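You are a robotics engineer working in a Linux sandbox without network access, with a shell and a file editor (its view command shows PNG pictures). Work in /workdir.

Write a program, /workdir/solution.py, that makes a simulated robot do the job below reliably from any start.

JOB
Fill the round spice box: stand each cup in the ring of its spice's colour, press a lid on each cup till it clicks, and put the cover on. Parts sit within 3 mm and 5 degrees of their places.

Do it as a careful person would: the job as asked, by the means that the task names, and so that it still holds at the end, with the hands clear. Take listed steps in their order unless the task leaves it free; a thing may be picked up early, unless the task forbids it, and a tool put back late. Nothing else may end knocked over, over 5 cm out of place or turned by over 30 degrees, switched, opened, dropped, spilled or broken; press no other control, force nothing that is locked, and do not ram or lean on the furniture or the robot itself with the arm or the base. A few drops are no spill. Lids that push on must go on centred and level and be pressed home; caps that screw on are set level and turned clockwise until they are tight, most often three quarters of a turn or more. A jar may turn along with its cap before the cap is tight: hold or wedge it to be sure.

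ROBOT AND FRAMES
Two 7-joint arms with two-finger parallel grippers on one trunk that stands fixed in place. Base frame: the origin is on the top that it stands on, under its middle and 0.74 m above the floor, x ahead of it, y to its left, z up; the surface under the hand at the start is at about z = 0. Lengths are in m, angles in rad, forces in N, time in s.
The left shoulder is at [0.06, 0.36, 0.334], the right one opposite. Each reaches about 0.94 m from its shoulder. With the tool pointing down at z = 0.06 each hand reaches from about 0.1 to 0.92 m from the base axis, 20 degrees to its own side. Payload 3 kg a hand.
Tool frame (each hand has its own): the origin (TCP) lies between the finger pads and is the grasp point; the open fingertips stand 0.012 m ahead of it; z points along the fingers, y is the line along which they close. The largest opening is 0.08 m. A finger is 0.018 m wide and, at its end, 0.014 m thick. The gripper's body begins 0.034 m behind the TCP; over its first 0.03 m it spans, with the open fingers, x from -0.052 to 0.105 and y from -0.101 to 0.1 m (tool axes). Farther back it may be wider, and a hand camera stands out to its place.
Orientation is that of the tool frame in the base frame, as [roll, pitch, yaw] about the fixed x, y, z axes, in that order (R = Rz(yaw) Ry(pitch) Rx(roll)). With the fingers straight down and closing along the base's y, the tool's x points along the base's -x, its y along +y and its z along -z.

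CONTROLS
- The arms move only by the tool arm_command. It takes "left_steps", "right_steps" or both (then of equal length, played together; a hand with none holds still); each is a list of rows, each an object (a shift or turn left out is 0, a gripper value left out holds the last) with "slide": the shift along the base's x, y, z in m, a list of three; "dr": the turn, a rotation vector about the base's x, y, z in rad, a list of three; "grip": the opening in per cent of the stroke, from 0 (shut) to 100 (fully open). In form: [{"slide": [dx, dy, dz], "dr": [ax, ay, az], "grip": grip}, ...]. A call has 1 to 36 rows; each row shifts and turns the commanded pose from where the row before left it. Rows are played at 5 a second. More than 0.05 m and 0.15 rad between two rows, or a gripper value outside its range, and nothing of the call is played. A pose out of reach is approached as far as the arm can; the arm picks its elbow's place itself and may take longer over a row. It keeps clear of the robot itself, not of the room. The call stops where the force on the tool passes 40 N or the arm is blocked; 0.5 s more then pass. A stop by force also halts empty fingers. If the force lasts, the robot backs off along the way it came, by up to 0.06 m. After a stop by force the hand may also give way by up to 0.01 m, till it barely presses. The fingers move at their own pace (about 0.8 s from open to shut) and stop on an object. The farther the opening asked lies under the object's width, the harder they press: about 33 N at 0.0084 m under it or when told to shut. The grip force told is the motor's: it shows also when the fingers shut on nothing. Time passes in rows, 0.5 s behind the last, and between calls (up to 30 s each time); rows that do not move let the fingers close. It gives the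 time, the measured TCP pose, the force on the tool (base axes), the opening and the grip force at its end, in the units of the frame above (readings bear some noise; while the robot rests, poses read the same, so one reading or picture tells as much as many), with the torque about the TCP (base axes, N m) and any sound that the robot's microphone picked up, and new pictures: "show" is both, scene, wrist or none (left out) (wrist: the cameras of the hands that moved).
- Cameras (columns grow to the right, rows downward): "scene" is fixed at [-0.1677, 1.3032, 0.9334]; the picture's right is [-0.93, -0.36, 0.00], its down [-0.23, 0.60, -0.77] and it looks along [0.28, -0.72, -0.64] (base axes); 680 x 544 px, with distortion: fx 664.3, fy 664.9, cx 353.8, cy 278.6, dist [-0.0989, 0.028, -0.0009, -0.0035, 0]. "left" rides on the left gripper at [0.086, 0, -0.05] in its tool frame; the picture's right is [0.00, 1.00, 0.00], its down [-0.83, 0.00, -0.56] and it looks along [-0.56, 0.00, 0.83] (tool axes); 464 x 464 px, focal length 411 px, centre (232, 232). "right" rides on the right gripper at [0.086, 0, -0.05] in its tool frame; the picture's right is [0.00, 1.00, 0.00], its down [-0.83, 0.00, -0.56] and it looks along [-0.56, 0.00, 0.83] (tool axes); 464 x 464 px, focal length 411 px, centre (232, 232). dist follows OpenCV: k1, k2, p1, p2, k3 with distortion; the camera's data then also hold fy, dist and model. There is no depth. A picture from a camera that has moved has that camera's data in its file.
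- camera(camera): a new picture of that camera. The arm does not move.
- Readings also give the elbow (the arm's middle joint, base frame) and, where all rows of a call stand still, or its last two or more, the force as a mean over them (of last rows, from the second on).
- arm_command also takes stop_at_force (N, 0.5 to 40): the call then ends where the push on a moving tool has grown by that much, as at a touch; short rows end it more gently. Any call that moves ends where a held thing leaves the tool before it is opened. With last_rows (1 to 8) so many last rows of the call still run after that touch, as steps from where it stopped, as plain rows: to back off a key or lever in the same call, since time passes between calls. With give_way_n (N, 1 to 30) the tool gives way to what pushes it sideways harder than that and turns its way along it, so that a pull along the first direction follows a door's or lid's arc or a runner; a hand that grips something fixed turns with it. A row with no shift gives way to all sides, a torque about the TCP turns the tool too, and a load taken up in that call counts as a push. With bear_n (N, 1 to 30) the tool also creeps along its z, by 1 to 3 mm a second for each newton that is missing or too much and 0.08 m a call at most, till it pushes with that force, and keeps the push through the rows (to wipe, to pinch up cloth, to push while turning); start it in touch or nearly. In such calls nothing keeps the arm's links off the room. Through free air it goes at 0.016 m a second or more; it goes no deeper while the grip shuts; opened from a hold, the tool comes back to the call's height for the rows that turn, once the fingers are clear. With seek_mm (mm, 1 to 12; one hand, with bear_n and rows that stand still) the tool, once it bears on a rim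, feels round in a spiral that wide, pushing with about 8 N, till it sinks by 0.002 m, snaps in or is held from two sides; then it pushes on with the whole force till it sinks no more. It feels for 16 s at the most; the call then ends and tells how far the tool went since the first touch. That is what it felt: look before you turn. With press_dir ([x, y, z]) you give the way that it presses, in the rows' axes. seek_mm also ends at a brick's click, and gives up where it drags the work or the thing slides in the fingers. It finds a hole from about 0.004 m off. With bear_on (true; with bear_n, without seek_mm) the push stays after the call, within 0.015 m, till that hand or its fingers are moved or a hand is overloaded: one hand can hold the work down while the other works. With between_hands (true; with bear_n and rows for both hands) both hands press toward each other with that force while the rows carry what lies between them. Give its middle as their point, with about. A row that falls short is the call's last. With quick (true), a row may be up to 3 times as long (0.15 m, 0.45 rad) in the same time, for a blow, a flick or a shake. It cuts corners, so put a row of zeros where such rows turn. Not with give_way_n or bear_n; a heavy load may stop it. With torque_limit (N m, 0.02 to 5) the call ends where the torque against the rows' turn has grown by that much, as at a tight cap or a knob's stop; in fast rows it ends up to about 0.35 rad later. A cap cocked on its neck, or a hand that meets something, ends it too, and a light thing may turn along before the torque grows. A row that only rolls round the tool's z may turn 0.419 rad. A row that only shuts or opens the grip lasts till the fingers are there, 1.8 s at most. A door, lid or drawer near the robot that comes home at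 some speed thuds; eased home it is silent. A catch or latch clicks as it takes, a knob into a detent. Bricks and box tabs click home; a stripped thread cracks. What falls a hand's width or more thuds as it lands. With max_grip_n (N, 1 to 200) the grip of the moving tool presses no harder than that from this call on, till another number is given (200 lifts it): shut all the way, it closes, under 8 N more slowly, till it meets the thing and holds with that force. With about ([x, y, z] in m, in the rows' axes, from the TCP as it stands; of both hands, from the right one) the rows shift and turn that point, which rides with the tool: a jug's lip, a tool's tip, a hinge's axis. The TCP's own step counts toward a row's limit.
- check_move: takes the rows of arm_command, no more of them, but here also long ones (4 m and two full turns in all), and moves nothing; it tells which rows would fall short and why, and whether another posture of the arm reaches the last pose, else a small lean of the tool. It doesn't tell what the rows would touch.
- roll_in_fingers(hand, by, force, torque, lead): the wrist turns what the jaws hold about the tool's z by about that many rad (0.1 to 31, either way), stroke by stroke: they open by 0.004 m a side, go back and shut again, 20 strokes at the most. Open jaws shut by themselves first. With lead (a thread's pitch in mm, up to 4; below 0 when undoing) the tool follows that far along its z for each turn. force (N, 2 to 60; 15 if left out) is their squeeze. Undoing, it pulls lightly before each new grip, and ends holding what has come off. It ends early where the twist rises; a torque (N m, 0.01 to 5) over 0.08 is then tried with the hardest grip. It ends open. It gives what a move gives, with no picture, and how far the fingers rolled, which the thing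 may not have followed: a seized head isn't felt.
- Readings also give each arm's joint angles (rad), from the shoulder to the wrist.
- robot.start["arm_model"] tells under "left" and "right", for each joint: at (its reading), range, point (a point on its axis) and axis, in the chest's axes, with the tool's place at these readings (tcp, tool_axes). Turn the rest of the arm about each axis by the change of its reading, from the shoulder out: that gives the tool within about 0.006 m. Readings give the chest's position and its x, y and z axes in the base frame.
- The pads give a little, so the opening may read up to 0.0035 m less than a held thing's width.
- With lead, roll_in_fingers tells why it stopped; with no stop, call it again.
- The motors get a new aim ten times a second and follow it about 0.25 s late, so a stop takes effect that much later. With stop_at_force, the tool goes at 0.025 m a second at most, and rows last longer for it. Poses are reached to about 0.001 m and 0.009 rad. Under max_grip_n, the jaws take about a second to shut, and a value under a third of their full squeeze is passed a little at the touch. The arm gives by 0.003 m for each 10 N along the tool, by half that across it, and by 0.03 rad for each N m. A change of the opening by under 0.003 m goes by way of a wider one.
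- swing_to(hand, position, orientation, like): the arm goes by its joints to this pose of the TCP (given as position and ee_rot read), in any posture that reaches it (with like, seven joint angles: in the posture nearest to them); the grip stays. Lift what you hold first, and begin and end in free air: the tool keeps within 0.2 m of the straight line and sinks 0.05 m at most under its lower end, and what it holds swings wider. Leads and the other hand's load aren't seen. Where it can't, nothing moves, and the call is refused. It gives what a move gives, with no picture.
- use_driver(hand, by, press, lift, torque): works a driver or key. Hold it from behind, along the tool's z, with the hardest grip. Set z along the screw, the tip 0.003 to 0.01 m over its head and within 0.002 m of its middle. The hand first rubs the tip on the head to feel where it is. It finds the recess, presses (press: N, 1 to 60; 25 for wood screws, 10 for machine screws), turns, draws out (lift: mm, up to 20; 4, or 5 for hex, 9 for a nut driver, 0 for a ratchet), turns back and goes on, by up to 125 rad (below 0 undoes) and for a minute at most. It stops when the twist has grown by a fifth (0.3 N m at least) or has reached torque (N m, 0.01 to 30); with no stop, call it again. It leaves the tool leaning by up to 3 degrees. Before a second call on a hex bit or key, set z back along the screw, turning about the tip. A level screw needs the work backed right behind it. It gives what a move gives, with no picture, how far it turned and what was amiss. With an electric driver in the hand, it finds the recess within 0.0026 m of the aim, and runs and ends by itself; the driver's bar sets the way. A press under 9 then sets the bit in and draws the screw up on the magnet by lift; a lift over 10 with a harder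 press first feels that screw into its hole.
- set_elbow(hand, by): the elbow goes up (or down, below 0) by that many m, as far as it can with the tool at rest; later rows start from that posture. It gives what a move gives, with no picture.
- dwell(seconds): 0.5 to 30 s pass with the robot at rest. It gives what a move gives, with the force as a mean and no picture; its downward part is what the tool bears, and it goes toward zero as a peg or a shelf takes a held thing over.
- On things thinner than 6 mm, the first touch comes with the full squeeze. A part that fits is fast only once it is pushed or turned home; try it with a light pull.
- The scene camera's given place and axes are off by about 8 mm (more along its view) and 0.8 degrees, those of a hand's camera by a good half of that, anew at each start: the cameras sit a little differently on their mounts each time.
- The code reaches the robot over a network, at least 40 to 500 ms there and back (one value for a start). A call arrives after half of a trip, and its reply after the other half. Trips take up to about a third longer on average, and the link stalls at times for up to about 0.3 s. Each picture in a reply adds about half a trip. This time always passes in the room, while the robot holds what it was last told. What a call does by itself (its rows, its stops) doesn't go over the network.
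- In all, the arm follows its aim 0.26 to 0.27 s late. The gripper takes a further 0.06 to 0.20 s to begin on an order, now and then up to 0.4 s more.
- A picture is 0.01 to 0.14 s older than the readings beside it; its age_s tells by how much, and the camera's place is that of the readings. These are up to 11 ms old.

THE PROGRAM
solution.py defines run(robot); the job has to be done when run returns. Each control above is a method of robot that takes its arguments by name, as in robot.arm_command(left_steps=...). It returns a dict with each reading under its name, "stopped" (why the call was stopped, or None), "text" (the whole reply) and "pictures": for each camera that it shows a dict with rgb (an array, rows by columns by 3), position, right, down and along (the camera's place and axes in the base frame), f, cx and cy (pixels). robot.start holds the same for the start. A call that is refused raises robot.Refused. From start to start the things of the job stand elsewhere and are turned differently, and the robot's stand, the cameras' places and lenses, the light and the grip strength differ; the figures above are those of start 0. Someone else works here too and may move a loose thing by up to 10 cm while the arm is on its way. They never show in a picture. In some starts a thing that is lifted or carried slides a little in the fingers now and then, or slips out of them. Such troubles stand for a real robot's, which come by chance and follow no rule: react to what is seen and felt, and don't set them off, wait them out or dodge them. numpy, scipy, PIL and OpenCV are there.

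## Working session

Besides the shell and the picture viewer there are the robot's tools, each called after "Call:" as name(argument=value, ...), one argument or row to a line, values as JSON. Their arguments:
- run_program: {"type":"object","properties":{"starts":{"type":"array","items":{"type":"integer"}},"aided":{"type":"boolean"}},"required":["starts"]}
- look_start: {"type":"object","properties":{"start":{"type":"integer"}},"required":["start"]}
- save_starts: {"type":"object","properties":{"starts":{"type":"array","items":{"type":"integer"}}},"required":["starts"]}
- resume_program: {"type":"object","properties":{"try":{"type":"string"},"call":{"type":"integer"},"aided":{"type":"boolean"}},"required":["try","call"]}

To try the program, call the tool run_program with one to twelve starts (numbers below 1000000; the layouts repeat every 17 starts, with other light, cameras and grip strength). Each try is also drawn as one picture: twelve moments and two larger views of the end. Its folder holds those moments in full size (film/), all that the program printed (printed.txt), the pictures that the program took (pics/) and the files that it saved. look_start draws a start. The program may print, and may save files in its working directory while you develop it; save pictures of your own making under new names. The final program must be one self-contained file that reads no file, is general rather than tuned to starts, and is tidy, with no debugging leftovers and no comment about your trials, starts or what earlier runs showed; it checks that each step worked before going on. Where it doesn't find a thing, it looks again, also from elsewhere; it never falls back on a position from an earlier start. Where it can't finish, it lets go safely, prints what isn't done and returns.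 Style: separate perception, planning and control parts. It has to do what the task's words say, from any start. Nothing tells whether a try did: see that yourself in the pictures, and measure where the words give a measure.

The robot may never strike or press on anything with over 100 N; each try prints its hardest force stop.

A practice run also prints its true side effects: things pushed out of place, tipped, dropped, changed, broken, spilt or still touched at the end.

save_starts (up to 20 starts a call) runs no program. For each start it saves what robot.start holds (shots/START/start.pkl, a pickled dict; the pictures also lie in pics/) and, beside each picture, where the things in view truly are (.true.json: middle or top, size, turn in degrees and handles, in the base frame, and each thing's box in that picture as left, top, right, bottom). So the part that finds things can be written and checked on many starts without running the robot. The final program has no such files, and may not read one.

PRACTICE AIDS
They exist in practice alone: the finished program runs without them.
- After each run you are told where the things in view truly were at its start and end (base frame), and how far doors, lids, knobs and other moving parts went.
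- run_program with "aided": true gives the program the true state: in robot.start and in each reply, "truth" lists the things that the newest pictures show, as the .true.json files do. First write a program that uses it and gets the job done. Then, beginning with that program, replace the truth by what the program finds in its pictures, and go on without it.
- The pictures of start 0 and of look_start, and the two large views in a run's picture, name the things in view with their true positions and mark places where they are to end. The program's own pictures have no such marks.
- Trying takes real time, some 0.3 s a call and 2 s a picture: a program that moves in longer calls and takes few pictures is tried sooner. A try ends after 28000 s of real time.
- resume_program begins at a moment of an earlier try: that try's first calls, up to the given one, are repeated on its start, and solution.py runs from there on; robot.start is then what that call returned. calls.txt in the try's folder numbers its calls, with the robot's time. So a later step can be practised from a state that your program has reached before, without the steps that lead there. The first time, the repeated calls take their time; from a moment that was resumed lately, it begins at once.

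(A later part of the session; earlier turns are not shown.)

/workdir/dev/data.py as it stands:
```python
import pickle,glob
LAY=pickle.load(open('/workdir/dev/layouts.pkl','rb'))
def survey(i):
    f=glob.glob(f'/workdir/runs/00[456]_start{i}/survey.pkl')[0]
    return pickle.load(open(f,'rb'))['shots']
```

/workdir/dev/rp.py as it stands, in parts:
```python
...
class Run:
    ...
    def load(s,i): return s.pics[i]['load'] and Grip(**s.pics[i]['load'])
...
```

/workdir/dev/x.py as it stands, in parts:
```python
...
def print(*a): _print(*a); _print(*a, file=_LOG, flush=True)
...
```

```bash
cd /workdir; cat dev/src/a_model.py dev/src/f_ctl.py
```

```text
"""Fill the round spice box: each cup into its ring, a lid on each cup, then the cover.

The file has five parts: the model of the robot and the things, perception (pictures to
places), planning (places to joint paths), control (paths and touches to robot calls) and
the job itself. Lengths are in m, angles in rad, forces in N.
"""
from dataclasses import dataclass, field, replace
from functools import cached_property
from itertools import chain, product

import cv2
import numpy as np
from scipy import ndimage
from scipy.optimize import differential_evolution, least_squares, linear_sum_assignment
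from scipy.spatial.distance import cdist
from scipy.spatial.transform import Rotation

# ======================================================================================
# Model: the robot
# ======================================================================================

HANDS = ("left", "right")
OTHER = {"left": "right", "right": "left"}
UP = np.array([0.0, 0.0, 1.0])
LEVEL = np.array([1.0, 1.0, 0.0])

# The left arm is the mirror image of the right one, so one chain serves for both.
MIRROR = {"left": np.array([1.0, -1.0, 1.0]), "right": np.ones(3)}
SHOULDER = np.array([0.06, -0.36, 0.334])
CHAIN = ((0, 0, 0), (0, 0, -1), (0, 0.316, 1), (0.0825, 0, 1),  # offset, length, quarter twists
         (-0.0825, 0.384, -1), (0, 0, 1), (0.088, 0, 1))
TOOL_LENGTH = 0.207
JOINT_SIGN = np.array([1, 1, 1, -1, 1, -1, 1.0])
JOINT_ZERO = np.array([0, 0, 0, 0, 0, np.pi, np.pi])
JOINT_LOW = np.array([-2.862, -1.727, -2.862, 0.105, -2.862, -0.575, -3.647])
JOINT_HIGH = np.array([2.862, 1.727, 2.862, 3.036, 2.862, 3.124, 2.076])
FULL_OPENING = 0.08
CAMERA_PLACE = np.array([0.086, 0.0, -0.05])
CAMERA_LEAN = 0.596  # between the camera's line of sight and the fingers
RIGHTING_LEANS, RIGHTING_ROLL = (-0.5, 0.8), 0.5  # so far the hand turns to stand a fallen part up
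OVERTURNING_LEANS = (-0.7, 0.8)  # and so far to stand an upturned lid on its edge, which it holds higher up

# Spheres that cover the arm: link (7 is the tool), centre in its frame, radius.
ARM_SPHERES = np.array([
    (0, 0, -.08, 0, .06), (0, 0, -.03, 0, .06), (0, 0, 0, -.07, .06), (0, 0, 0, -.12, .06),
    (0, 0, 0, -.17, .06), (1, 0, 0, .03, .06), (1, 0, 0, .08, .06), (1, 0, -.07, .03, .055),
    (1, 0, -.12, 0, .06), (1, 0, -.17, 0, .06), (2, 0, 0, -.1, .06), (2, 0, 0, -.06, .05),
    (2, .08, .06, 0, .055), (2, .08, .02, 0, .055), (3, 0, 0, .02, .055), (3, 0, 0, .06, .055),
    (3, -.08, .06, 0, .055), (3, -.08, .095, 0, .06), (4, 0, 0, -.22, .06), (4, 0, .05, -.18, .05),
    (4, 0, .08, -.14, .035), (4, 0, .085, -.1, .035), (4, 0, .09, -.05, .035), (4, 0, .055, 0, .05),
    (4, 0, .08, 0, .05), (5, 0, 0, 0, .05), (5, .085, -.01, 0, .048), (5, .085, .035, 0, .048),
    (6, 0, 0, .07, .048), (6, 0, .06, .082, .03), (6, 0, -.06, .082, .03), (7, .095, 0, -.062, .022),
    (7, .055, 0, -.08, .015), (7, -.035, 0, -.062, .025), (7, 0, .035, -.01, .022), (7, 0, -.035, -.01, .022),
    *[(7, 0, y, z, .028) for y in (-.078, -.026, .026, .078) for z in (-.058, -.09)]])
SPHERE_LINK = ARM_SPHERES[:, 0].astype(int)
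SPHERE_RADIUS = ARM_SPHERES[:, 4]
SELF_PAIRS = np.nonzero(SPHERE_LINK[:, None] - SPHERE_LINK[None, :] >= 3)

# Upright cylinders (x, y, radius, top) that cover the two arm bases and the mast between them.
STAND = np.array([(0.06, 0.36, 0.105, 0.16), (0.06, -0.36, 0.105, 0.16), (0, 0, 0.058, 0.07),
                  (0, 0, 0.05, 0.11), (-0.005, 0, 0.027, 0.2), (-0.03, 0, 0.027, 0.35),
                  (-0.06, 0, 0.04, 1.5)])


def unit(v):
    return v / np.linalg.norm(v, axis=-1, keepdims=True)


def wrap(angle):
    return (angle + np.pi) % (2 * np.pi) - np.pi


def heading(angle):
    """Level unit vectors at these angles from the x axis."""
    angle = np.asarray(angle, float)
    return np.stack([np.cos(angle), np.sin(angle), np.zeros_like(angle)], -1)


def turn(axis, angle):
    """Rotation matrices about the x (0), y (1) or z (2) axis."""
    angle = np.asarray(angle, float)
    i, j = (axis + 1) % 3, (axis + 2) % 3
    m = np.zeros(angle.shape + (3, 3))
    m[..., axis, axis] = 1
    m[..., i, i] = m[..., j, j] = np.cos(angle)
    m[..., j, i] = np.sin(angle)
    m[..., i, j] = -np.sin(angle)
    return m


def tool_rotation(yaw, lean):
    """Fingers down and closing level; a positive lean lifts the camera's side of the hand."""
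    return turn(2, yaw) @ turn(1, np.pi + np.asarray(lean))


def link_frames(hand, joints):
    """Axes (n, 8, 3, 3) and origins (n, 8, 3) of the seven links and the tool."""
    angles = np.atleast_2d(joints) * JOINT_SIGN + JOINT_ZERO
    axes, origins = np.empty((len(angles), 8, 3, 3)), np.empty((len(angles), 8, 3))
    rot, at = np.eye(3)[None], SHOULDER
    for i, (offset, length, twist) in enumerate(CHAIN):
        at = at + offset * rot[:, :, 0]
        rot = rot @ turn(0, twist * np.pi / 2) @ turn(2, angles[:, i])
        at = at + length * rot[:, :, 2]
        axes[:, i], origins[:, i] = rot, at
    axes[:, 7], origins[:, 7] = rot * MIRROR[hand], at + TOOL_LENGTH * rot[:, :, 2]
    return axes * MIRROR[hand][:, None], origins * MIRROR[hand]


def tool_pose(hand, joints):
    axes, origins = link_frames(hand, joints)
    return origins[:, 7], axes[:, 7]


def arm_spheres(axes, origins):
    return origins[:, SPHERE_LINK] + np.einsum("nmij,mj->nmi", axes[:, SPHERE_LINK], ARM_SPHERES[:, 1:4])


def tool_jacobian(hand, joints):
    """Tool position, tool axes and the Jacobian (n, 6, 7) of shift and turn."""
    axes, origins = link_frames(hand, joints)
    spin = axes[:, :7, :, 2] * JOINT_SIGN[:, None] * MIRROR[hand][1]
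    shift = np.cross(spin, origins[:, 7:] - origins[:, :7])
    return origins[:, 7], axes[:, 7], np.concatenate([shift, spin], 2).transpose(0, 2, 1)


def joint_margin(joints):
    return np.minimum(joints - JOINT_LOW, JOINT_HIGH - joints)


def all_postures(hand, position, rotation, last_joint):
    """The four joint solutions (4, n, 7) for tool poses and angles of the last joint; NaN if none."""
    position, rotation = position * MIRROR[hand], rotation * MIRROR[hand] * MIRROR[hand][:, None]
    q7 = last_joint + np.pi
    wrist_axes = rotation @ turn(2, -q7) @ turn(0, -np.pi / 2)
    back = SHOULDER - (position - TOOL_LENGTH * rotation[:, :, 2] - CHAIN[6][0] * wrist_axes[:, :, 0])
    upper, fore = complex(-CHAIN[3][0], -CHAIN[2][1]), complex(CHAIN[4][0], CHAIN[4][1])
    solutions = []
    with np.errstate(invalid="ignore"):
        bend = np.arccos((abs(upper) ** 2 + abs(fore) ** 2 - (back ** 2).sum(1)) / (2 * abs(upper * fore)))
        q4 = wrap(np.angle(upper / fore) + bend)
        in_elbow = upper * np.exp(-1j * q4) - fore
        in_wrist = np.einsum("nji,nj->ni", wrist_axes, back)
        roll = np.arcsin(in_wrist[:, 2] / in_elbow.real)
        for q5 in (roll, np.pi - roll):
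            q6 = np.arctan2(in_elbow.imag, in_elbow.real * np.cos(q5)) - np.arctan2(in_wrist[:, 1], in_wrist[:, 0])
            rest = turn(0, np.pi / 2) @ turn(2, q4) @ turn(1, q5) @ turn(2, q6)
            m = wrist_axes @ rest.transpose(0, 2, 1)
            for s in (1, -1):
                q1, q3 = np.arctan2(s * m[:, 1, 2], s * m[:, 0, 2]), np.arctan2(s * m[:, 2, 1], -s * m[:, 2, 0])
                solutions.append(np.stack([q1, s * np.arccos(m[:, 2, 2]), q3, q4, q5, q6, q7], 1))
    middle = (JOINT_LOW + JOINT_HIGH) / 2
    return middle + wrap((np.array(solutions) - JOINT_ZERO) * JOINT_SIGN - middle)


def least_step(jacobian, error):
    """The smallest damped joint step that takes out the error."""
    flipped = jacobian.transpose(0, 2, 1)
    gram = jacobian @ flipped + 1e-5 * np.eye(jacobian.shape[1])
    step = (flipped @ np.linalg.solve(gram, error[..., None]))[..., 0]
    return step * np.minimum(1, 0.3 / (np.abs(step).max(1, keepdims=True) + 1e-9))


def hand_outline(opening):
    """Points on the edges of the gripper, its camera and its fingers, in the tool frame."""
    body = [(x, y, -0.034) for x in (-0.021, 0.021) for y in np.linspace(-0.1, 0.1, 13)]
    body += [(x, y, z) for x in (-0.025, 0.025) for y in np.linspace(-0.1, 0.1, 7) for z in (-0.065, -0.1)]
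    body += [(-0.052, y, z) for y in (-0.018, 0, 0.018) for z in (-0.042, -0.08)]
    body += [(x, y, z) for y in (-0.015, 0.015) for x, z in ((0.111, -0.071), (0.105, -0.055), (0.087, -0.043))]
    sections = ((0.012, 0.014), (0.003, 0.014), (-0.006, 0.014), (-0.014, 0.02), (-0.022, 0.026))
    fingers = [(x, side * (opening / 2 + share * thick), z) for z, thick in sections for side in (-1, 1)
               for x, share in ((-0.009, 0), (0.009, 0), (-0.009, 1), (0, 1), (0.009, 1))]
    return np.array(body + fingers)


# ======================================================================================
# Model: the things
# ======================================================================================

@dataclass(frozen=True)
class Shape:
    radius: float
    height: float
    grip_width: float   # the opening that is read while it is held
    grip_height: float  # of the fingertips' lowest corner over its foot
    seat: float         # height of its foot when it is in its place


SHAPES = {"cup": Shape(0.024, 0.040, 0.047, 0.024, 0.004),
          "lid": Shape(0.025, 0.012, 0.0495, 0.0022, 0.037),
          "cover": Shape(0.1085, 0.055, 0.029, 0.037, 0.026)}
BOX_RADIUS, BOX_BORE, BOX_HEIGHT = 0.1075, 0.1017, 0.035
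RING_RADIUS, RING_HEIGHT, RING_SPACING = 0.028, 0.0165, 0.0635
SPICES = ("salt", "turmeric", "chilli", "cardamom", "pepper", "coriander", "cinnamon")
RING_SPOTS = np.vstack([np.zeros(3), RING_SPACING * heading(np.arange(6) * np.pi / 3)])


def half_height(kind, cosine):
    """From a part's middle down to its lowest point, when its axis has this cosine with the vertical."""
    return SHAPES[kind].height / 2 * np.abs(cosine) + SHAPES[kind].radius * np.sqrt(1 - np.minimum(cosine ** 2, 1))


@dataclass(eq=False)
class Part:
    """A cup, a lid or the cover. It stands upright on the table unless it has fallen."""
    kind: str
    foot: np.ndarray
    spice: str = ""
    trust: float = 0.0  # the scores of its sightings, summed
    fallen: bool = False
    axis: np.ndarray = field(default_factory=UP.copy)

    @property
    def middle(self):
        return self.foot + SHAPES[self.kind].height / 2 * self.axis

    def cylinders(self):
        shape, (x, y, z) = SHAPES[self.kind], self.middle
        if self.kind == "cover" and not self.fallen:
            return [(x, y, shape.radius, 0.03), (x, y, 0.015, shape.height)]
        return [(x, y, shape.radius + 0.005 * self.fallen, z + half_height(self.kind, self.axis[2]))]


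@dataclass
class Box:
    """The spice box. Ring 0 is the middle one, rings 1 to 6 go round it from the yaw on."""
    centre: np.ndarray
    yaw: float
    spices: tuple = ()
    filled: frozenset = frozenset()
    lidded: frozenset = frozenset()
    covered: bool = False

    def with_part(self, kind, index):
        return replace(self, filled=self.filled | {index}, lidded=self.lidded | ({index} if kind == "lid" else set()),
                       covered=kind == "cover")

    def lacking(self, kind):
        """The rings that are still to get such a part; the cover counts for the middle one."""
        done = {"cup": self.filled, "lid": self.lidded, "cover": range(0 if self.covered else 1, 7)}[kind]
        return [index for index in range(7) if index not in done]

    def ring(self, index):
        return self.centre + turn(2, self.yaw) @ RING_SPOTS[index]

    def state(self, index):
        return "lid" if index in self.lidded else "cup" if index in self.filled else "empty"

    def seat(self, kind, index):
        return self.ring(index) + SHAPES[kind].seat * UP

    def cylinders(self, but=None):
        """Its wall, the rings that are filled, and the cups in them with their lids."""
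        cup, lid = SHAPES["cup"], SHAPES["lid"]
        return ([(*self.centre[:2], BOX_RADIUS, BOX_HEIGHT, BOX_BORE)]
                + [(*self.ring(i)[:2], RING_RADIUS, RING_HEIGHT) for i in self.filled]
                + [(*self.ring(i)[:2], cup.radius, cup.seat + cup.height) for i in self.filled - {but}]
                + [(*self.ring(i)[:2], lid.radius, lid.seat + lid.height) for i in self.lidded - {but}])


@dataclass(frozen=True, eq=False)
class Grip:
    """How a part sits in a hand: it is upright at this lean, with its foot here in the tool frame.

    A fallen part may still be askew then, and the foot is the point under its middle. One that
    is pinched between its top and its bottom is righted by a roll of the hand, not by a lean.
    """
    hand: str
    kind: str
    lean: float
    foot: np.ndarray
    askew: float = 0.0
    roll: float = 0.0

    @property
    def frame(self):
        """The part's x, y and z axes as rows, in the tool frame."""
        return tool_rotation(0, self.lean) @ turn(0, self.roll)

    @property
    def axis(self):
        return self.frame[2]

    @property
    def width(self):
        return SHAPES[self.kind].height if self.roll else SHAPES[self.kind].grip_width

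    def tool_poses(self, foot, yaw):
        rotation = turn(2, yaw) @ self.frame
        return foot - rotation @ self.foot, rotation

    def taken(self, part, tool):
        """The grip that fingers in this pose get on a part; they centre and square it as they close."""
        position, rotation = tool
        x, y, z = part.axis @ rotation
        if abs(y) > 0.7:
            grip, cosine = replace(self, lean=0.0, roll=-RIGHTING_ROLL * np.sign(y)), np.sin(RIGHTING_ROLL)
        else:
            lean = wrap(np.arctan2(x, -z) - np.mean(RIGHTING_LEANS)) + np.mean(RIGHTING_LEANS)
            limits = OVERTURNING_LEANS if part.kind == "lid" and part.axis[2] < -0.9 else RIGHTING_LEANS
            grip = replace(self, lean=np.clip(lean, *limits) if part.fallen else lean)
            cosine = np.cos(lean - grip.lean)
        middle = (part.middle - position) @ rotation * [1, 0, 1]
        return replace(grip, foot=middle - half_height(part.kind, cosine) * grip.axis, askew=np.arccos(cosine))

    def changed(self, change):
        """After the part's top has shifted (three values, in the part's axes) and it has leant about that point."""
        height, leant = SHAPES[self.kind].height, replace(self, lean=self.lean + change[3])
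        return replace(leant, foot=self.foot + height * (self.axis - leant.axis) + change[:3] @ self.frame)

    def foot_at(self, tool):
        return tool[0] + tool[1] @ self.foot

    def outline(self):
        """Points round the part's foot, in the tool frame."""
        return self.foot + SHAPES[self.kind].radius * heading(np.arange(12) * np.pi / 6) @ self.frame


@dataclass
class Scene:
    """All that is known of the loose things."""
    box: Box = None
    parts: list = field(default_factory=list)

    def remove(self, part):
        self.parts = [other for other in self.parts if other is not part]

    def matching(self, kind, spice):
        """The parts of this kind and spice, the surest first."""
        parts = [part for part in self.parts if (part.kind, part.spice) == (kind, spice)]
        return sorted(parts, key=lambda part: -part.trust)

    def forget_doubles(self, most_trust=np.inf):
        """There is one cup of each spice; a second one is something else that looks like it."""
        for ring, spice in enumerate(self.box.spices):
            for part in self.matching("cup", spice)[ring not in self.box.filled:]:
                if part.trust < most_trust:
                    self.remove(part)

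    def part_cylinders(self, but=None):
        return [cylinder for part in self.parts if part is not but for cylinder in part.cylinders()]

    def cylinders(self, but=None):
        return self.part_cylinders(but) + [(*self.box.centre[:2], BOX_RADIUS, BOX_HEIGHT)] + self.box.cylinders()[1:]


# ======================================================================================
# Control
# ======================================================================================

MOST_ROWS = 36
CREEP = 0.0015   # the length of a row where a touch is likely
TOUCH_FORCE = 3
GUARD_FORCE = 5  # a move through what should be free air ends at this touch


class Arms:
    """Turns postures, short straight moves and grips into calls of the robot, and keeps its last readings."""

    def __init__(self, robot):
        self.robot, self.state = robot, robot.start
        self.corrections = {hand: np.zeros(6) for hand in HANDS}
        self.clicks = 0
        self.refusals = 0  # in a row

    def joints(self, hand):
        return np.array(self.state[hand + "_joint angles"])

    def pose(self, hand):
        rotation = Rotation.from_euler("xyz", self.state[hand + "_ee_rot"])
        return np.array(self.state[hand + "_position"]), rotation.as_matrix()

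    def opening(self, hand):
        return self.state[hand + "_opening"]

    def force(self, hand):
        return np.array(self.state[hand + "_wrist_force"])

    def call(self, control, **arguments):
        """False if the robot refuses the call or is stopped."""
        try:
            self.state = control(**arguments)
        except self.robot.Refused:
            self.refusals += 1
            return False
        self.refusals = 0
        self.clicks += any(sound in str(self.state.get("heard")) for sound in ("snap", "click"))
        return not self.state["stopped"]

    def picture(self, hand):
        """A picture from the wrist, once that has come to rest."""
        self.call(self.robot.dwell, seconds=0.5)
        picture = self.robot.camera(camera=hand)["pictures"][hand]
        return View(hand, picture, self.pose(hand), self.opening(hand), self.corrections[hand])

    def rows(self, hand, rows, **options):
        return self.call(self.robot.arm_command, **{hand + "_steps": rows}, **options)

    def set_opening(self, hand, opening):
        self.rows(hand, [{"grip": float(np.clip(100 * opening / FULL_OPENING, 0, 100))}])

    def swing(self, hand, joints):
        """Go by the joints to a posture."""
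        position, rotation = (part[0] for part in tool_pose(hand, joints))
        return self.call(self.robot.swing_to, hand=hand, position=position.tolist(), like=np.asarray(joints).tolist(),
                         orientation=Rotation.from_matrix(rotation).as_euler("xyz").tolist())

    def slide(self, hand, way, rotation=None, step=0.012, **options):
        """Go straight from point to point nearby, turning on the first stretch. False if the robot is stopped."""
        here, axes = self.pose(hand)
        spin = np.zeros(3) if rotation is None else Rotation.from_matrix(rotation @ axes.T).as_rotvec()
        rows = []
        for point in way:
            count = int(max(np.linalg.norm(point - here) / step, np.linalg.norm(spin) / 0.06)) + 1
            rows += [{"slide": ((point - here) / count).tolist(), "dr": (spin / count).tolist()}] * count
            here, spin = point, np.zeros(3)
        return all(self.rows(hand, rows[i:i + MOST_ROWS], **options) for i in range(0, len(rows), MOST_ROWS))

    def bring_foot(self, grip, foot):
        """Take out what is left between the place of the grip's foot and its aim."""
        for _ in range(3):
            miss = foot - grip.foot_at(self.pose(grip.hand))
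            if np.abs(miss).max() < 0.0006:
                break
            if not self.slide(grip.hand, [self.pose(grip.hand)[0] + miss], step=CREEP, stop_at_force=GUARD_FORCE):
                return False
        return True

    def push_down(self, hand, depth, force):
        """Go slowly down by so much, or until the tool pushes with this force. True if it did push."""
        return not self.slide(hand, [self.pose(hand)[0] - depth * UP], step=CREEP, stop_at_force=force)

    def work_in(self, hand, shift, radius):
        """Bear down lightly and spiral round a point so far off, so that a part which has caught on a rim drops in."""
        turns = np.arange(25) / 10
        way = np.minimum(turns / 1.3, 1)[:, None] * (shift + radius * heading(2 * np.pi * turns))
        steps = np.diff(np.vstack([way, np.tile(shift, (5, 1))]), axis=0)
        self.rows(hand, [{"slide": step.tolist()} for step in steps], bear_n=TOUCH_FORCE, press_dir=(-UP).tolist())
```

```bash
cd /workdir; cat dev/x.py dev/e3.py dev/e6.py dev/base.py dev/mont.py dev/rp.py | head -220; ls runs/028_start114/pics | head -20; cat runs/028_start114/pics/$(ls runs/028_start114/pics | grep json | sed -n 10p)
```

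```text
# ---- development only
import pickle, time, traceback
np.set_printoptions(precision=2, suppress=True, linewidth=200)
_SPY = {}
def _fmt(a):
    if isinstance(a, Fix): return f"fix({a.foot[0]:.4f},{a.foot[1]:.4f} s{a.score:.2f} v{a.shown:.2f})"
    if isinstance(a, Part): return f"{a.spice} {a.kind}({a.foot[0]:.3f},{a.foot[1]:.3f} t{a.trust:.1f})"
    if isinstance(a, Stance): return f"[{a.grip.hand} lean {a.grip.lean:.2f} yaw {a.yaw:.2f} at {a.foot.round(3).tolist()} c{a.cost:.1f} m{joint_margin(a.low).min():.2f}]"
    return str(a)
def note(*a):
    s = _SPY.get('s'); _print(f"  {s.t:6.1f} #{s.n} p{len(s.pics)-1}" if s else '', *map(_fmt, a), file=_LOG, flush=True)
_LOG, _print = open('notes.txt', 'w'), print
def print(*a): _print(*a); _print(*a, file=_LOG, flush=True)
class Spy:
    def __init__(s, robot):
        s.r, s.start, s.Refused, s.t, s.n, s.pics, s.log, s.truth = robot, robot.start, robot.Refused, 0, 0, [], [], None
    def __getattr__(s, name):
        def call(**k):
            try: r = getattr(s.r, name)(**k)
            except s.Refused as e: note('REFUSED', name, str(e)[:200], k, _SPY['job'].arms.joints('left').tolist(), _SPY['job'].arms.joints('right').tolist()); raise
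            s.n += 1; s.t = r.get('time_s', s.t)
            if r.get('stopped') and 'as much as was asked' not in r['stopped']: note('STOPPED', name, r['stopped'][:200])
            if r.get('heard') and r['heard'] != 'snap': note('HEARD', r['heard'])
            s.log.append((name, k, {a: b for a, b in r.items() if a not in ('pictures', 'text')}))
            if name == 'camera':
                job = _SPY['job']; h = k['camera']; pic = dict(r['pictures'][h]); pic['rgb'] = cv2.imencode('.png', pic['rgb'])[1]
                import copy
                s.pics.append(dict(hand=h, pic=pic, tool=job.arms.pose(h), opening=job.arms.opening(h), corr=job.arms.corrections[h], truth=r.get('truth'), n=s.n,
                                   box=job.scene.box and copy.deepcopy(vars(job.scene.box)), parts=[dict(vars(p)) for p in job.scene.parts], load=job.load and dict(vars(job.load))))
            return r
        return call
_run = run
_Job = Job
class Job(_Job):
    def __init__(self, robot):
        super().__init__(robot); _SPY['job'] = self
    def calibrate_cameras(self):
        ok = super().calibrate_cameras(); note('calibrated', ok, {h: c * 1e3 for h, c in self.arms.corrections.items()}, self.scene.box.centre * 1e3, np.degrees(self.scene.box.yaw), self.scene.box.spices); return ok
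    def read_survey(self, views):
        super().read_survey(views); note('survey', len(views), *self.scene.parts)
def run(robot):
    s = _SPY['s'] = Spy(robot); t0 = time.time()
    try: _run(s)
    except Exception: traceback.print_exc(file=__import__('sys').stdout)
    finally:
        pickle.dump(dict(pics=s.pics, log=s.log), open('spy.pkl', 'wb'))
        print('real', round(time.time() - t0), 'cpu', round(time.process_time()))

import zlib
_seat = Job.seat
def _dropping_seat(self, stance, ring):
    if not hasattr(self, 'rng'):
        self.rng = np.random.default_rng(zlib.crc32(self.arms.robot.start['pictures']['scene']['rgb'].tobytes()))
        self.todo = {('cup', int(r)) for r in self.rng.choice(7, 1, False)} | {('lid', int(r)) for r in self.rng.choice(7, 2, False)[:1]}
    kind, hand, RNG = self.load.kind, self.load.hand, self.rng
    if (kind, ring) not in self.todo: return _seat(self, stance, ring)
    self.todo.remove((kind, ring)); g = float(100 * open_to_release(self.load) / FULL_OPENING); d = heading(RNG.uniform(0, 6.3))
    mode = RNG.choice(['cocked', 'cocked', 'off'] if kind == 'cover' else ['still', 'moving', 'moving', 'low'])
    if mode == 'still': self.arms.rows(hand, [{'grip': g}])
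    elif mode == 'moving':
        self.arms.slide(hand, [self.arms.pose(hand)[0] - 0.06 * d])
        self.arms.rows(hand, [{'slide': (0.02 * d).tolist(), 'grip': g}] + [{'slide': (0.02 * d).tolist()}] * 2)
    else:
        off = {'low': 0.01, 'cocked': RNG.uniform(0.004, 0.008), 'off': RNG.uniform(0.02, 0.15)}[mode]
        self.arms.slide(hand, [self.arms.pose(hand)[0] + off * d - (0.045 if mode != 'cocked' else 0.058) * UP]); self.arms.rows(hand, [{'grip': g}])
        self.arms.slide(hand, [self.arms.pose(hand)[0] + 0.05 * UP])
    self.arms.call(self.arms.robot.dwell, seconds=1.0); self.arms.set_opening(hand, 0)
    note('INJECT', kind, ring, mode); print('INJECT', kind, ring, mode)
    self.check_load()
Job.seat = _dropping_seat
_lff = Job.look_for_fallen
def _lff2(self, kind, spice, spots):
    _lff(self, kind, spice, spots)
    T = {str(t['centre']): t for p in _SPY['s'].pics[-4:] for t in p['truth'] or [] if t['name'].endswith(kind) and spice in t['name']}
    note('truth', [(t['centre'], t['tilt']) for t in T.values() if kind != 'lid' or t['tilt'] > 1 or t['centre'][2] > 0.01][:8], 'box', self.scene.box.centre)
Job.look_for_fallen = _lff2

_pick = Job.pick_up
def _shifting_pick(self, kind, spice, ring):
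    put = _pick(self, kind, spice, ring)
    if not hasattr(self, 'rng2'):
        self.rng2 = np.random.default_rng(1 + zlib.crc32(self.arms.robot.start['pictures']['scene']['rgb'].tobytes()))
        self.shifts = {('cup', int(self.rng2.integers(7))), ('lid', int(self.rng2.integers(7))) if self.rng2.random() < .6 else ('cover', 0)}
    if (kind, ring) in self.shifts and put.on_box:
        self.shifts.remove((kind, ring)); box = self.scene.box
        for _ in range(30):
            self.scene.box = replace(box, centre=box.centre + self.rng2.uniform(.05, .1) * heading(self.rng2.uniform(0, 6.3)), yaw=box.yaw + self.rng2.uniform(-.3, .3))
            if cylinder_distance(self.scene.box.centre[None], self.scene.part_cylinders() + list(STAND))[0] < BOX_RADIUS - .01: continue
            new = next(self.planner.to_seat(self.load, self.scene, ring, self.arms.joints(self.load.hand)), None)
            if new: note('SHIFT', kind, ring, self.scene.box.centre - box.centre); print('SHIFT', kind); return new
        self.scene.box = box
    return put
Job.pick_up = _shifting_pick
import numpy as np, pickle, time, os
from scipy.spatial.transform import Rotation as Rot
def R_of(rpy): return Rot.from_euler('xyz', rpy).as_matrix()
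def down(yaw, pitch=0.0):
    # yaw 0: tool x along -X ; pitch>0 swings camera axis toward vertical
    R0=np.diag([-1.,1,-1])
    return Rot.from_euler('z',yaw).as_matrix()@R0@Rot.from_euler('y',pitch).as_matrix()
class B:
    def __init__(s,robot):
        s.r=robot; s.last=robot.start; s.n=0
    def pose(s,h): return np.array(s.last[h+'_position']), R_of(s.last[h+'_ee_rot'])
    def rows(s,h,p,R,step=0.045,rs=0.14,grip=None):
        p0,R0=s.pose(h)
        d=np.array(p)-p0; w=Rot.from_matrix(R@R0.T).as_rotvec()
        n=max(1,int(np.ceil(max(np.linalg.norm(d)/step,np.linalg.norm(w)/rs))))
        row={'slide':(d/n).tolist(),'dr':(w/n).tolist()}
        if grip is not None: row['grip']=grip
        return [row]*n
    def go(s,h,p,R=None,step=0.045,grip=None,**k):
        if R is None: R=s.pose(h)[1]
        rows=s.rows(h,p,R,step,grip=grip)
        while rows:
            s.last=s.r.arm_command(**{h+'_steps':rows[:36]},**k); rows=rows[36:]
            if s.last['stopped']: print('STOP',s.last['stopped']); break
        return s.last
    def cmd(s,h,rows,**k):
        s.last=s.r.arm_command(**{h+'_steps':rows},**k); return s.last
    def snap(s,h,name):
        r=s.r.camera(camera=h); 
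        pickle.dump(r,open(name+'.pkl','wb')); return r
    def look(s,h,target,dist,yaw,pitch,name):
        R=down(yaw,pitch)
        cam=np.array(target)-dist*(R@np.array([-0.5614,0,0.8275]))
        p=cam-R@np.array([0.086,0,-0.05])
        s.go(h,p,R); print(name,p,s.last[h+'_position'],s.last[h+'_joint angles'])
        return s.snap(h,name)
import pickle,cv2,numpy as np
for g in range(0,17,4):
    ims=[]
    for i in range(g,g+4):
        if i>16: ims.append(np.zeros((544,680,3),np.uint8)); continue
        s=pickle.load(open(f'shots/{i}/start.pkl','rb'))
        im=s['pictures']['scene']['rgb'].copy()
        cv2.putText(im,str(i),(5,20),0,0.7,(255,255,0),2)
        ims.append(im)
    m=np.vstack([np.hstack(ims[:2]),np.hstack(ims[2:])])
    cv2.imwrite(f'dev/m{g}.png',m[:,:,::-1])
exec(open('/workdir/dev/load.py').read())
def note(*a): pass
class Run:
    def __init__(s,d):
        d=(glob.glob(f'/workdir/runs/{d}')+glob.glob(f'/workdir/runs/{d}*'))[0]; D=pickle.load(open(d+'/spy.pkl','rb')); s.pics,s.log=D['pics'],D['log']
    def rgb(s,i): return cv2.imdecode(s.pics[i]['pic']['rgb'],1)
    def view(s,i,corr=None):
        p=s.pics[i]; return View(p['hand'],dict(p['pic'],rgb=s.rgb(i)),p['tool'],p['opening'],p['corr'] if corr is None else corr)
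    def scene(s,i):
        p=s.pics[i]; import copy; return Scene(p['box'] and Box(**copy.deepcopy(p['box'])),[Part(**q) for q in p['parts']])
    def load(s,i): return s.pics[i]['load'] and Grip(**s.pics[i]['load'])
    def truth(s,i,name=''): return [t for t in s.pics[i]['truth'] or [] if name in t['name']]
    def im(s,i,k=1): return cv2.resize(s.rgb(i)[...,::-1],None,fx=k,fy=k,interpolation=cv2.INTER_CUBIC)
def draw(im,v,kind,foot,axis=UP,col=(0,0,255),cyl=()):
    k=im.shape[0]/464; pts,_=outline_of(kind,foot,axis,v.position); pts=foot+pts; pts=pts[in_plain_sight(pts,v.position,cyl)]
    for u in v.project(pts):
        if abs(u).max()<2000: cv2.circle(im,tuple(np.round((u+.5)*k-.5).astype(int).tolist()),1 if k>1.5 else 0,col,-1)
    return im
def sheet(ims,cols,f='/workdir/dev/a.png'):
    ims=list(ims); ims+=[np.zeros_like(ims[0])]*(-len(ims)%cols); cv2.imwrite(f,np.vstack([np.hstack(ims[i:i+cols]) for i in range(0,len(ims),cols)]))
def show(R,a,b,name='xx'):
    for i in range(a-1,b):
        n,k,r=R.log[i]
        if n in('camera','dwell'): print(i+1,n); continue
        h='left' if 'left_steps' in k or k.get('hand')=='left' else 'right'
        st=k.get(h+'_steps')
        print(i+1,n[:5],h,r.get('time_s'),len(st) if st else '', st and np.round(np.sum([s.get('slide',[0,0,0]) for s in st],0),4), r.get(h+'_position'),r.get(h+'_ee_rot'),r.get(h+'_wrist_force'),r.get(h+'_opening'),r.get(h+'_joint angles'),(r.get('stopped') or '')[:70],r.get('heard') or '',[(t['centre'],t['tilt']) for t in r.get('truth') or [] if name in t['name'] and np.linalg.norm(np.array(t['centre'])-r[h+'_position'])<0.16][:8])
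000_left.json
000_left.png
000_right.json
000_right.png
000_scene.json
000_scene.png
009_left.json
009_left.png
012_left.json
012_left.png
016_left.json
016_left.png
019_left.json
019_left.png
023_left.json
023_left.png
028_left.json
028_left.png
034_right.json
034_right.png
{"position": [0.301, -0.6251, 0.5602], "right": [0.6049, 0.7963, -0.0023], "down": [0.7949, -0.604, -0.0574], "along": [-0.0471, 0.033, -0.9983], "f": 411.1, "cx": 232.0, "cy": 232.0, "age_s": 0.119}
```

```bash
cd /workdir; cat dev/load.py; cat > dev/v1.py <<'E'
import glob,json,cv2,numpy as np
fs=sorted(glob.glob('/workdir/runs/028_start114/pics/*.json'),key=lambda f:int(f.split('/')[-1].split('_')[0]))
P=np.array([0.43,0.048,0.02]); ims=[]
for f in fs:
    if 'scene' in f: continue
    j=json.load(open(f)); A=np.column_stack([j[k] for k in('right','down','along')]); l=(P-j['position'])@A
    u=232+j['f']*l[:2]/l[2]
    n=f.split('/')[-1][:-5]
    if l[2]>0 and (u>10).all() and (u<454).all() and int(n.split('_')[0])>150:
        im=cv2.imread(f[:-4]+'png'); r=int(0.06*411/l[2])
        c=cv2.getRectSubPix(im,(2*r,2*r),tuple(u)); c=cv2.resize(c,(200,200),interpolation=cv2.INTER_CUBIC)
        cv2.putText(c,f'{n} {l[2]:.2f}',(2,12),0,.45,(0,255,255),1); ims.append(c)
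print(len(ims)); ims=ims[:35]
ims+=[np.zeros_like(ims[0])]*(-len(ims)%7)
cv2.imwrite('/workdir/dev/a.png',np.vstack([np.hstack(ims[i:i+7]) for i in range(0,len(ims),7)]))
E
python3 dev/v1.py
```

```text
import sys,time,pickle,glob; sys.path.insert(0,'/workdir/dev')
for _f in sorted(glob.glob('/workdir/dev/src/*.py')): exec(compile(open(_f).read(),_f,'exec'))
from data import *
np.set_printoptions(precision=3,suppress=True,linewidth=200)
143
```

View /workdir/dev/a.png

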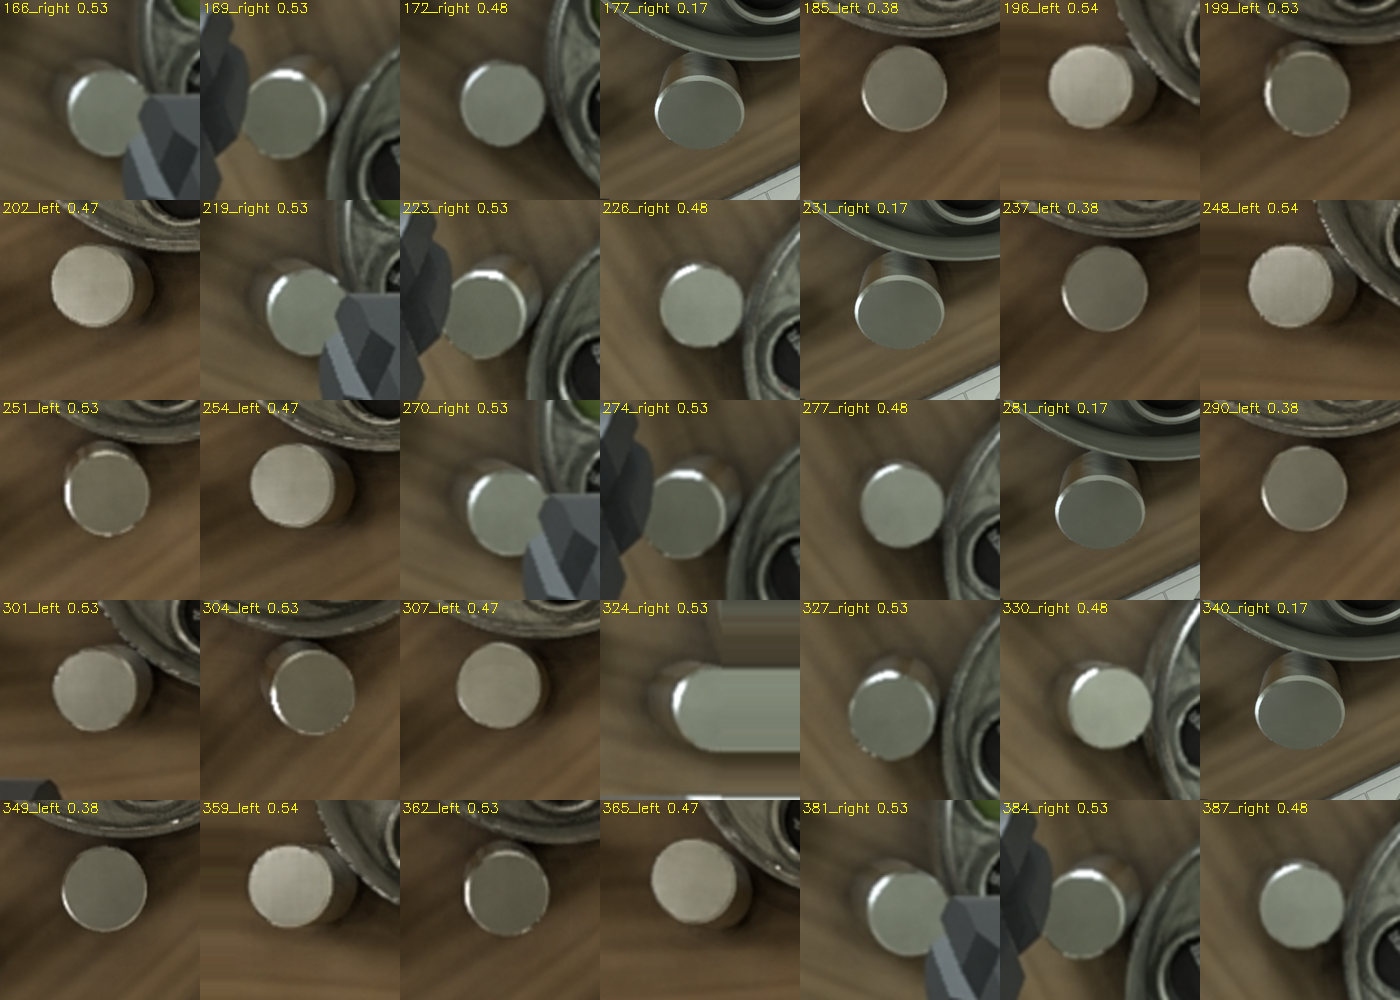

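```bash
cd /workdir; cat dev/e7.py; echo ------; cat dev/e4.py; echo ------; cat dev/e5.py; echo -----; cat dev/data.py | head -40; ls runs; ls runs/*/spy.pkl | wc -l; sed -n 95,180p runs/028_start114/calls.txt | tr '\n' ';'; nproc
```

```text
def run(robot):
    arms = Arms(robot); hand = 'right'
    def rep(tag):
        T = robot.camera(camera='scene').get('truth') or []
        print(tag, arms.pose(hand)[0], arms.force(hand), arms.opening(hand), [(t['centre'], t['tilt']) for t in T if 'box' in t['name'] and 'cover' not in t['name']][:1])
    low, rot = arms.pose(hand)
    way = way_up(low, rot)
    arms.slide(hand, way[1:2], step=0.003); rep('eased')
    arms.slide(hand, way[2:]); rep('up')
    arms.call(robot.dwell, seconds=1.0); rep('end')
------
exec(open('/workdir/dev/sub.py').read())
sub('d_measure.py',
("votes - 8 * (","votes - 40 * ("),
(("    weights = np.array([fix.shown if fix.shown > 0.25","def locate_seat"),'''    weights = np.array([fix.shown if fix.shown > 0.25 else 0 for fix in fixes])
    if weights.sum() < 0.5 or np.average([fix.score for fix in fixes], 0, weights) < FAIR_SCORE:
        return None
    shift = np.average([fix.foot - foot for fix, (_, foot, _) in zip(fixes, box_outlines(box))], 0, weights)
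    return replace(box, centre=box.centre + shift)


'''))
sub('e_plan.py',
("""    cost: float

""","""    cost: float
    on_box: bool = False

"""),
("""        cylinders = scene.cylinders(but=part) + (part.cylinders()[:-1] if part else [])
""","""        cylinders = scene.cylinders(but=part) + (part.cylinders()[:-1] if part else [])
        fingertips = ((hand_outline(0) - grip.foot) @ grip.axis).min()
        foot = np.r_[foot[:2], max(foot[2], 0.0015 - fingertips)]
"""),
("+ 6 * grip.lean ** 2) for stance in stances]","+ 6 * grip.lean ** 2, on_box=True)\n                for stance in stances]"),
)
sub('g_job.py',
("if stance.foot[2] > 0:","if stance.on_box:"),
(("    def check_place","    def grasp("),'''    def check_place(self, hand, part, reach, least_score):
        """Look whether the part still stands where it was seen. Gives the picture and the part's place in it."""
        view = self.arms.picture(hand)
        fix = locate(view, part.kind, part.foot, reach)
        note("place", fix, (fix.foot - part.foot) * 1e3)
        if fix.score < least_score:
            self.lose(part, "it isn't where it was seen")
        return view, fix.foot

    def close_in(self, part, stance):
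        """Bring the open fingers down round a part, with a look at each stage of the way."""
        grip, hand = stance.grip, stance.grip.hand
        view, part.foot = self.check_place(hand, part, 0.008, FAIR_SCORE)
        update_parts(self.scene, view, 0.15)
        if part.kind == "cup" and spice_in(view, part.foot) not in (part.spice, None):
            self.lose(part, "it holds another spice")
        if (np.linalg.norm(part.foot - stance.foot) > 0.012
                or not self.planner.table_stances(grip, part.foot, self.scene, part, np.array([stance.yaw]))):
            raise Setback("things aren't placed as they were")
        low, rotation = grip.tool_poses(part.foot + 0.004 * UP, stance.yaw)
        for point, least_score in zip(way_up(low, rotation)[1::-1], (0.33, POOR_SCORE)):
            if not self.arms.slide(hand, [point], rotation, stop_at_force=GUARD_FORCE):
                self.lose(part, "the fingers met something on the way down")
            self.check_place(hand, part, 0.002, least_score)
        self.arms.bring_foot(grip, part.foot)
        note("at grasp", (grip.foot_at(self.arms.pose(hand)) - part.foot) * 1e3)

'''),
(("        self.scene.box, seat = box, box.seat(kind, ring)","        if (np.linalg.norm(seat - stance.foot)"),'''        self.scene.box, seat = box, locate_seat(view, box, kind, ring)
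        note("box", (seat - stance.foot) * 1e3)
'''),
)
s=open('/workdir/dev/x.py').read()
s=s.replace("""s = _SPY.get('s'); print(f"  {s.t:6.1f} #{s.n} p{len(s.pics)-1}" if s else '', *map(_fmt, a))""",
"""s = _SPY.get('s'); _print(f"  {s.t:6.1f} #{s.n} p{len(s.pics)-1}" if s else '', *map(_fmt, a), file=_LOG, flush=True)
_LOG, _print = open('notes.txt', 'w'), print
def print(*a): _print(*a); _print(*a, file=_LOG, flush=True)""")
s=s.replace("note('REFUSED', name, str(e)[:200])","note('REFUSED', name, str(e)[:200], k, _SPY['job'].arms.joints('left').tolist(), _SPY['job'].arms.joints('right').tolist())")
s=s.replace("print('\\n' * 3, 'real'","print('real'")
open('/workdir/dev/x.py','w').write(s)
------
exec(open('/workdir/dev/sub.py').read())
sub('d_measure.py',
("""    "box": ((BOX_BORE, 0.0348, 0),),
}
""","""    "box": ((BOX_BORE, 0.0348, 0),),
}
EDGES["seated cup"] = EDGES["cup"] + 2 * EDGES["cup"][:1]  # the rim counts most: the ring's edges resemble the others
"""),
("""    return [("ring", box.ring(i), box.cylinders(but=i)) if box.state(i) == "empty"
            else (box.state(i), box.seat(box.state(i), i), box.cylinders(but=i)) for i in range(7)
            ] + [("box", box.centre, box.cylinders()[1:])]
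""","""    uppermost = {"empty": ("ring", 0), "cup": ("seated cup", SHAPES["cup"].seat), "lid": ("lid", SHAPES["lid"].seat)}
    rings = [(uppermost[box.state(i)], box.ring(i), box.cylinders(but=i)) for i in range(7)]
    return [(kind, ring + height * UP, around) for (kind, height), ring, around in rings] + [("box", box.centre, box.cylinders()[1:])]
"""))
sub('g_job.py',
(("        if not any(view and is_in_place","    def carry_to"),'''        view = next((view for view in views if view and is_in_place(view, box, kind, ring)), None)
        if view is None:
            self.lost_at = seat
            raise Setback("it isn't to be seen in its place")
        self.scene.box = confirm_box(view, box) or box

'''))
-----
import pickle,glob
LAY=pickle.load(open('/workdir/dev/layouts.pkl','rb'))
def survey(i):
    f=glob.glob(f'/workdir/runs/00[456]_start{i}/survey.pkl')[0]
    return pickle.load(open(f,'rb'))['shots']
002_start2
003_start2
004_start0
005_start1
005_start2
005_start3
005_start4
005_start5
005_start6
005_start7
005_start8
006_start10
006_start11
006_start12
006_start13
006_start14
006_start15
006_start16
006_start9
007_start3
008_start3
009_start3
010_start13
011_start10
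012_start2
013_start19
014_start5
015_start2
016_start2
017_start0
017_start5
018_start1
018_start13
018_start3
018_start5
019_start10
019_start11
019_start12
019_start14
019_start15
019_start16
019_start2
019_start4
019_start6
019_start7
019_start8
019_start9
020_start12
020_start2
021_start0
021_start1
021_start12
021_start13
021_start2
021_start3
021_start4
021_start6
021_start7
021_start8
022_start1
022_start10
022_start11
022_start13
022_start2
022_start3
022_start4
022_start5
022_start6
022_start7
022_start8
022_start9
023_start20
023_start21
023_start22
023_start23
023_start24
023_start25
023_start26
023_start27
023_start28
023_start29
023_start30
023_start31
024_start20
024_start25
024_start27
024_start30
024_start31
024_start32
024_start33
024_start34
024_start35
024_start36
025_start34
026_start34
027_start100
027_start101
027_start102
027_start103
027_start104
027_start105
027_start106
027_start107
027_start108
027_start109
027_start110
027_start111
028_start112
028_start113
028_start114
028_start115
028_start116
028_start117
028_start118
028_start119
028_start120
028_start121
028_start122
028_start123
34
95 149.4 s arm_command;96 150.5 s dwell;97 150.6 s camera;98 151.7 s arm_command;99 153.4 s arm_command;100 155.4 s arm_command;101 157.6 s swing_to;102 158.9 s swing_to;103 161.5 s swing_to;104 163.9 s swing_to;105 165.2 s swing_to;106 168.3 s swing_to;107 170.7 s swing_to;108 171.8 s dwell;109 171.9 s camera;110 175.5 s swing_to;111 177.2 s swing_to;112 178.3 s dwell;113 178.4 s camera;114 180.1 s swing_to;115 181.2 s dwell;116 181.3 s camera;117 183.0 s swing_to;118 184.1 s dwell;119 184.2 s camera;120 186.1 s swing_to;121 187.2 s dwell;122 187.3 s camera;123 189.6 s swing_to;124 190.6 s dwell;125 190.7 s camera;126 193.4 s swing_to;127 194.7 s swing_to;128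 195.8 s dwell;129 195.8 s camera;130 198.3 s swing_to;131 200.9 s swing_to;132 203.3 s arm_command;133 204.4 s dwell;134 204.5 s camera;135 206.0 s swing_to;136 207.1 s dwell;137 207.2 s camera;138 208.8 s swing_to;139 209.9 s dwell;140 210.0 s camera;141 212.0 s swing_to;142 213.1 s dwell;143 213.2 s camera;144 214.8 s swing_to;145 215.9 s dwell;146 216.0 s camera;147 225.3 s swing_to;148 226.3 s arm_command;149 227.4 s dwell;150 227.4 s camera;151 229.6 s swing_to;152 232.6 s swing_to;153 234.5 s swing_to;154 236.9 s swing_to;155 239.8 s swing_to;156 240.8 s dwell;157 240.9 s camera;158 245.0 s swing_to;159 247.0 s swing_to;160 248.1 s dwell;161 248.1 s camera;162 249.9 s swing_to;163 251.0 s dwell;164 251.1 s camera;165 253.8 s swing_to;166 254.9 s dwell;167 255.0 s camera;168 256.9 s swing_to;169 258.0 s dwell;170 258.1 s camera;171 259.6 s swing_to;172 260.6 s dwell;173 260.7 s camera;174 262.4 s swing_to;175 264.4 s swing_to;176 266.0 s swing_to;177 267.1 s dwell;178 267.2 s camera;179 269.7 s swing_to;180 271.5 s swing_to;2
```

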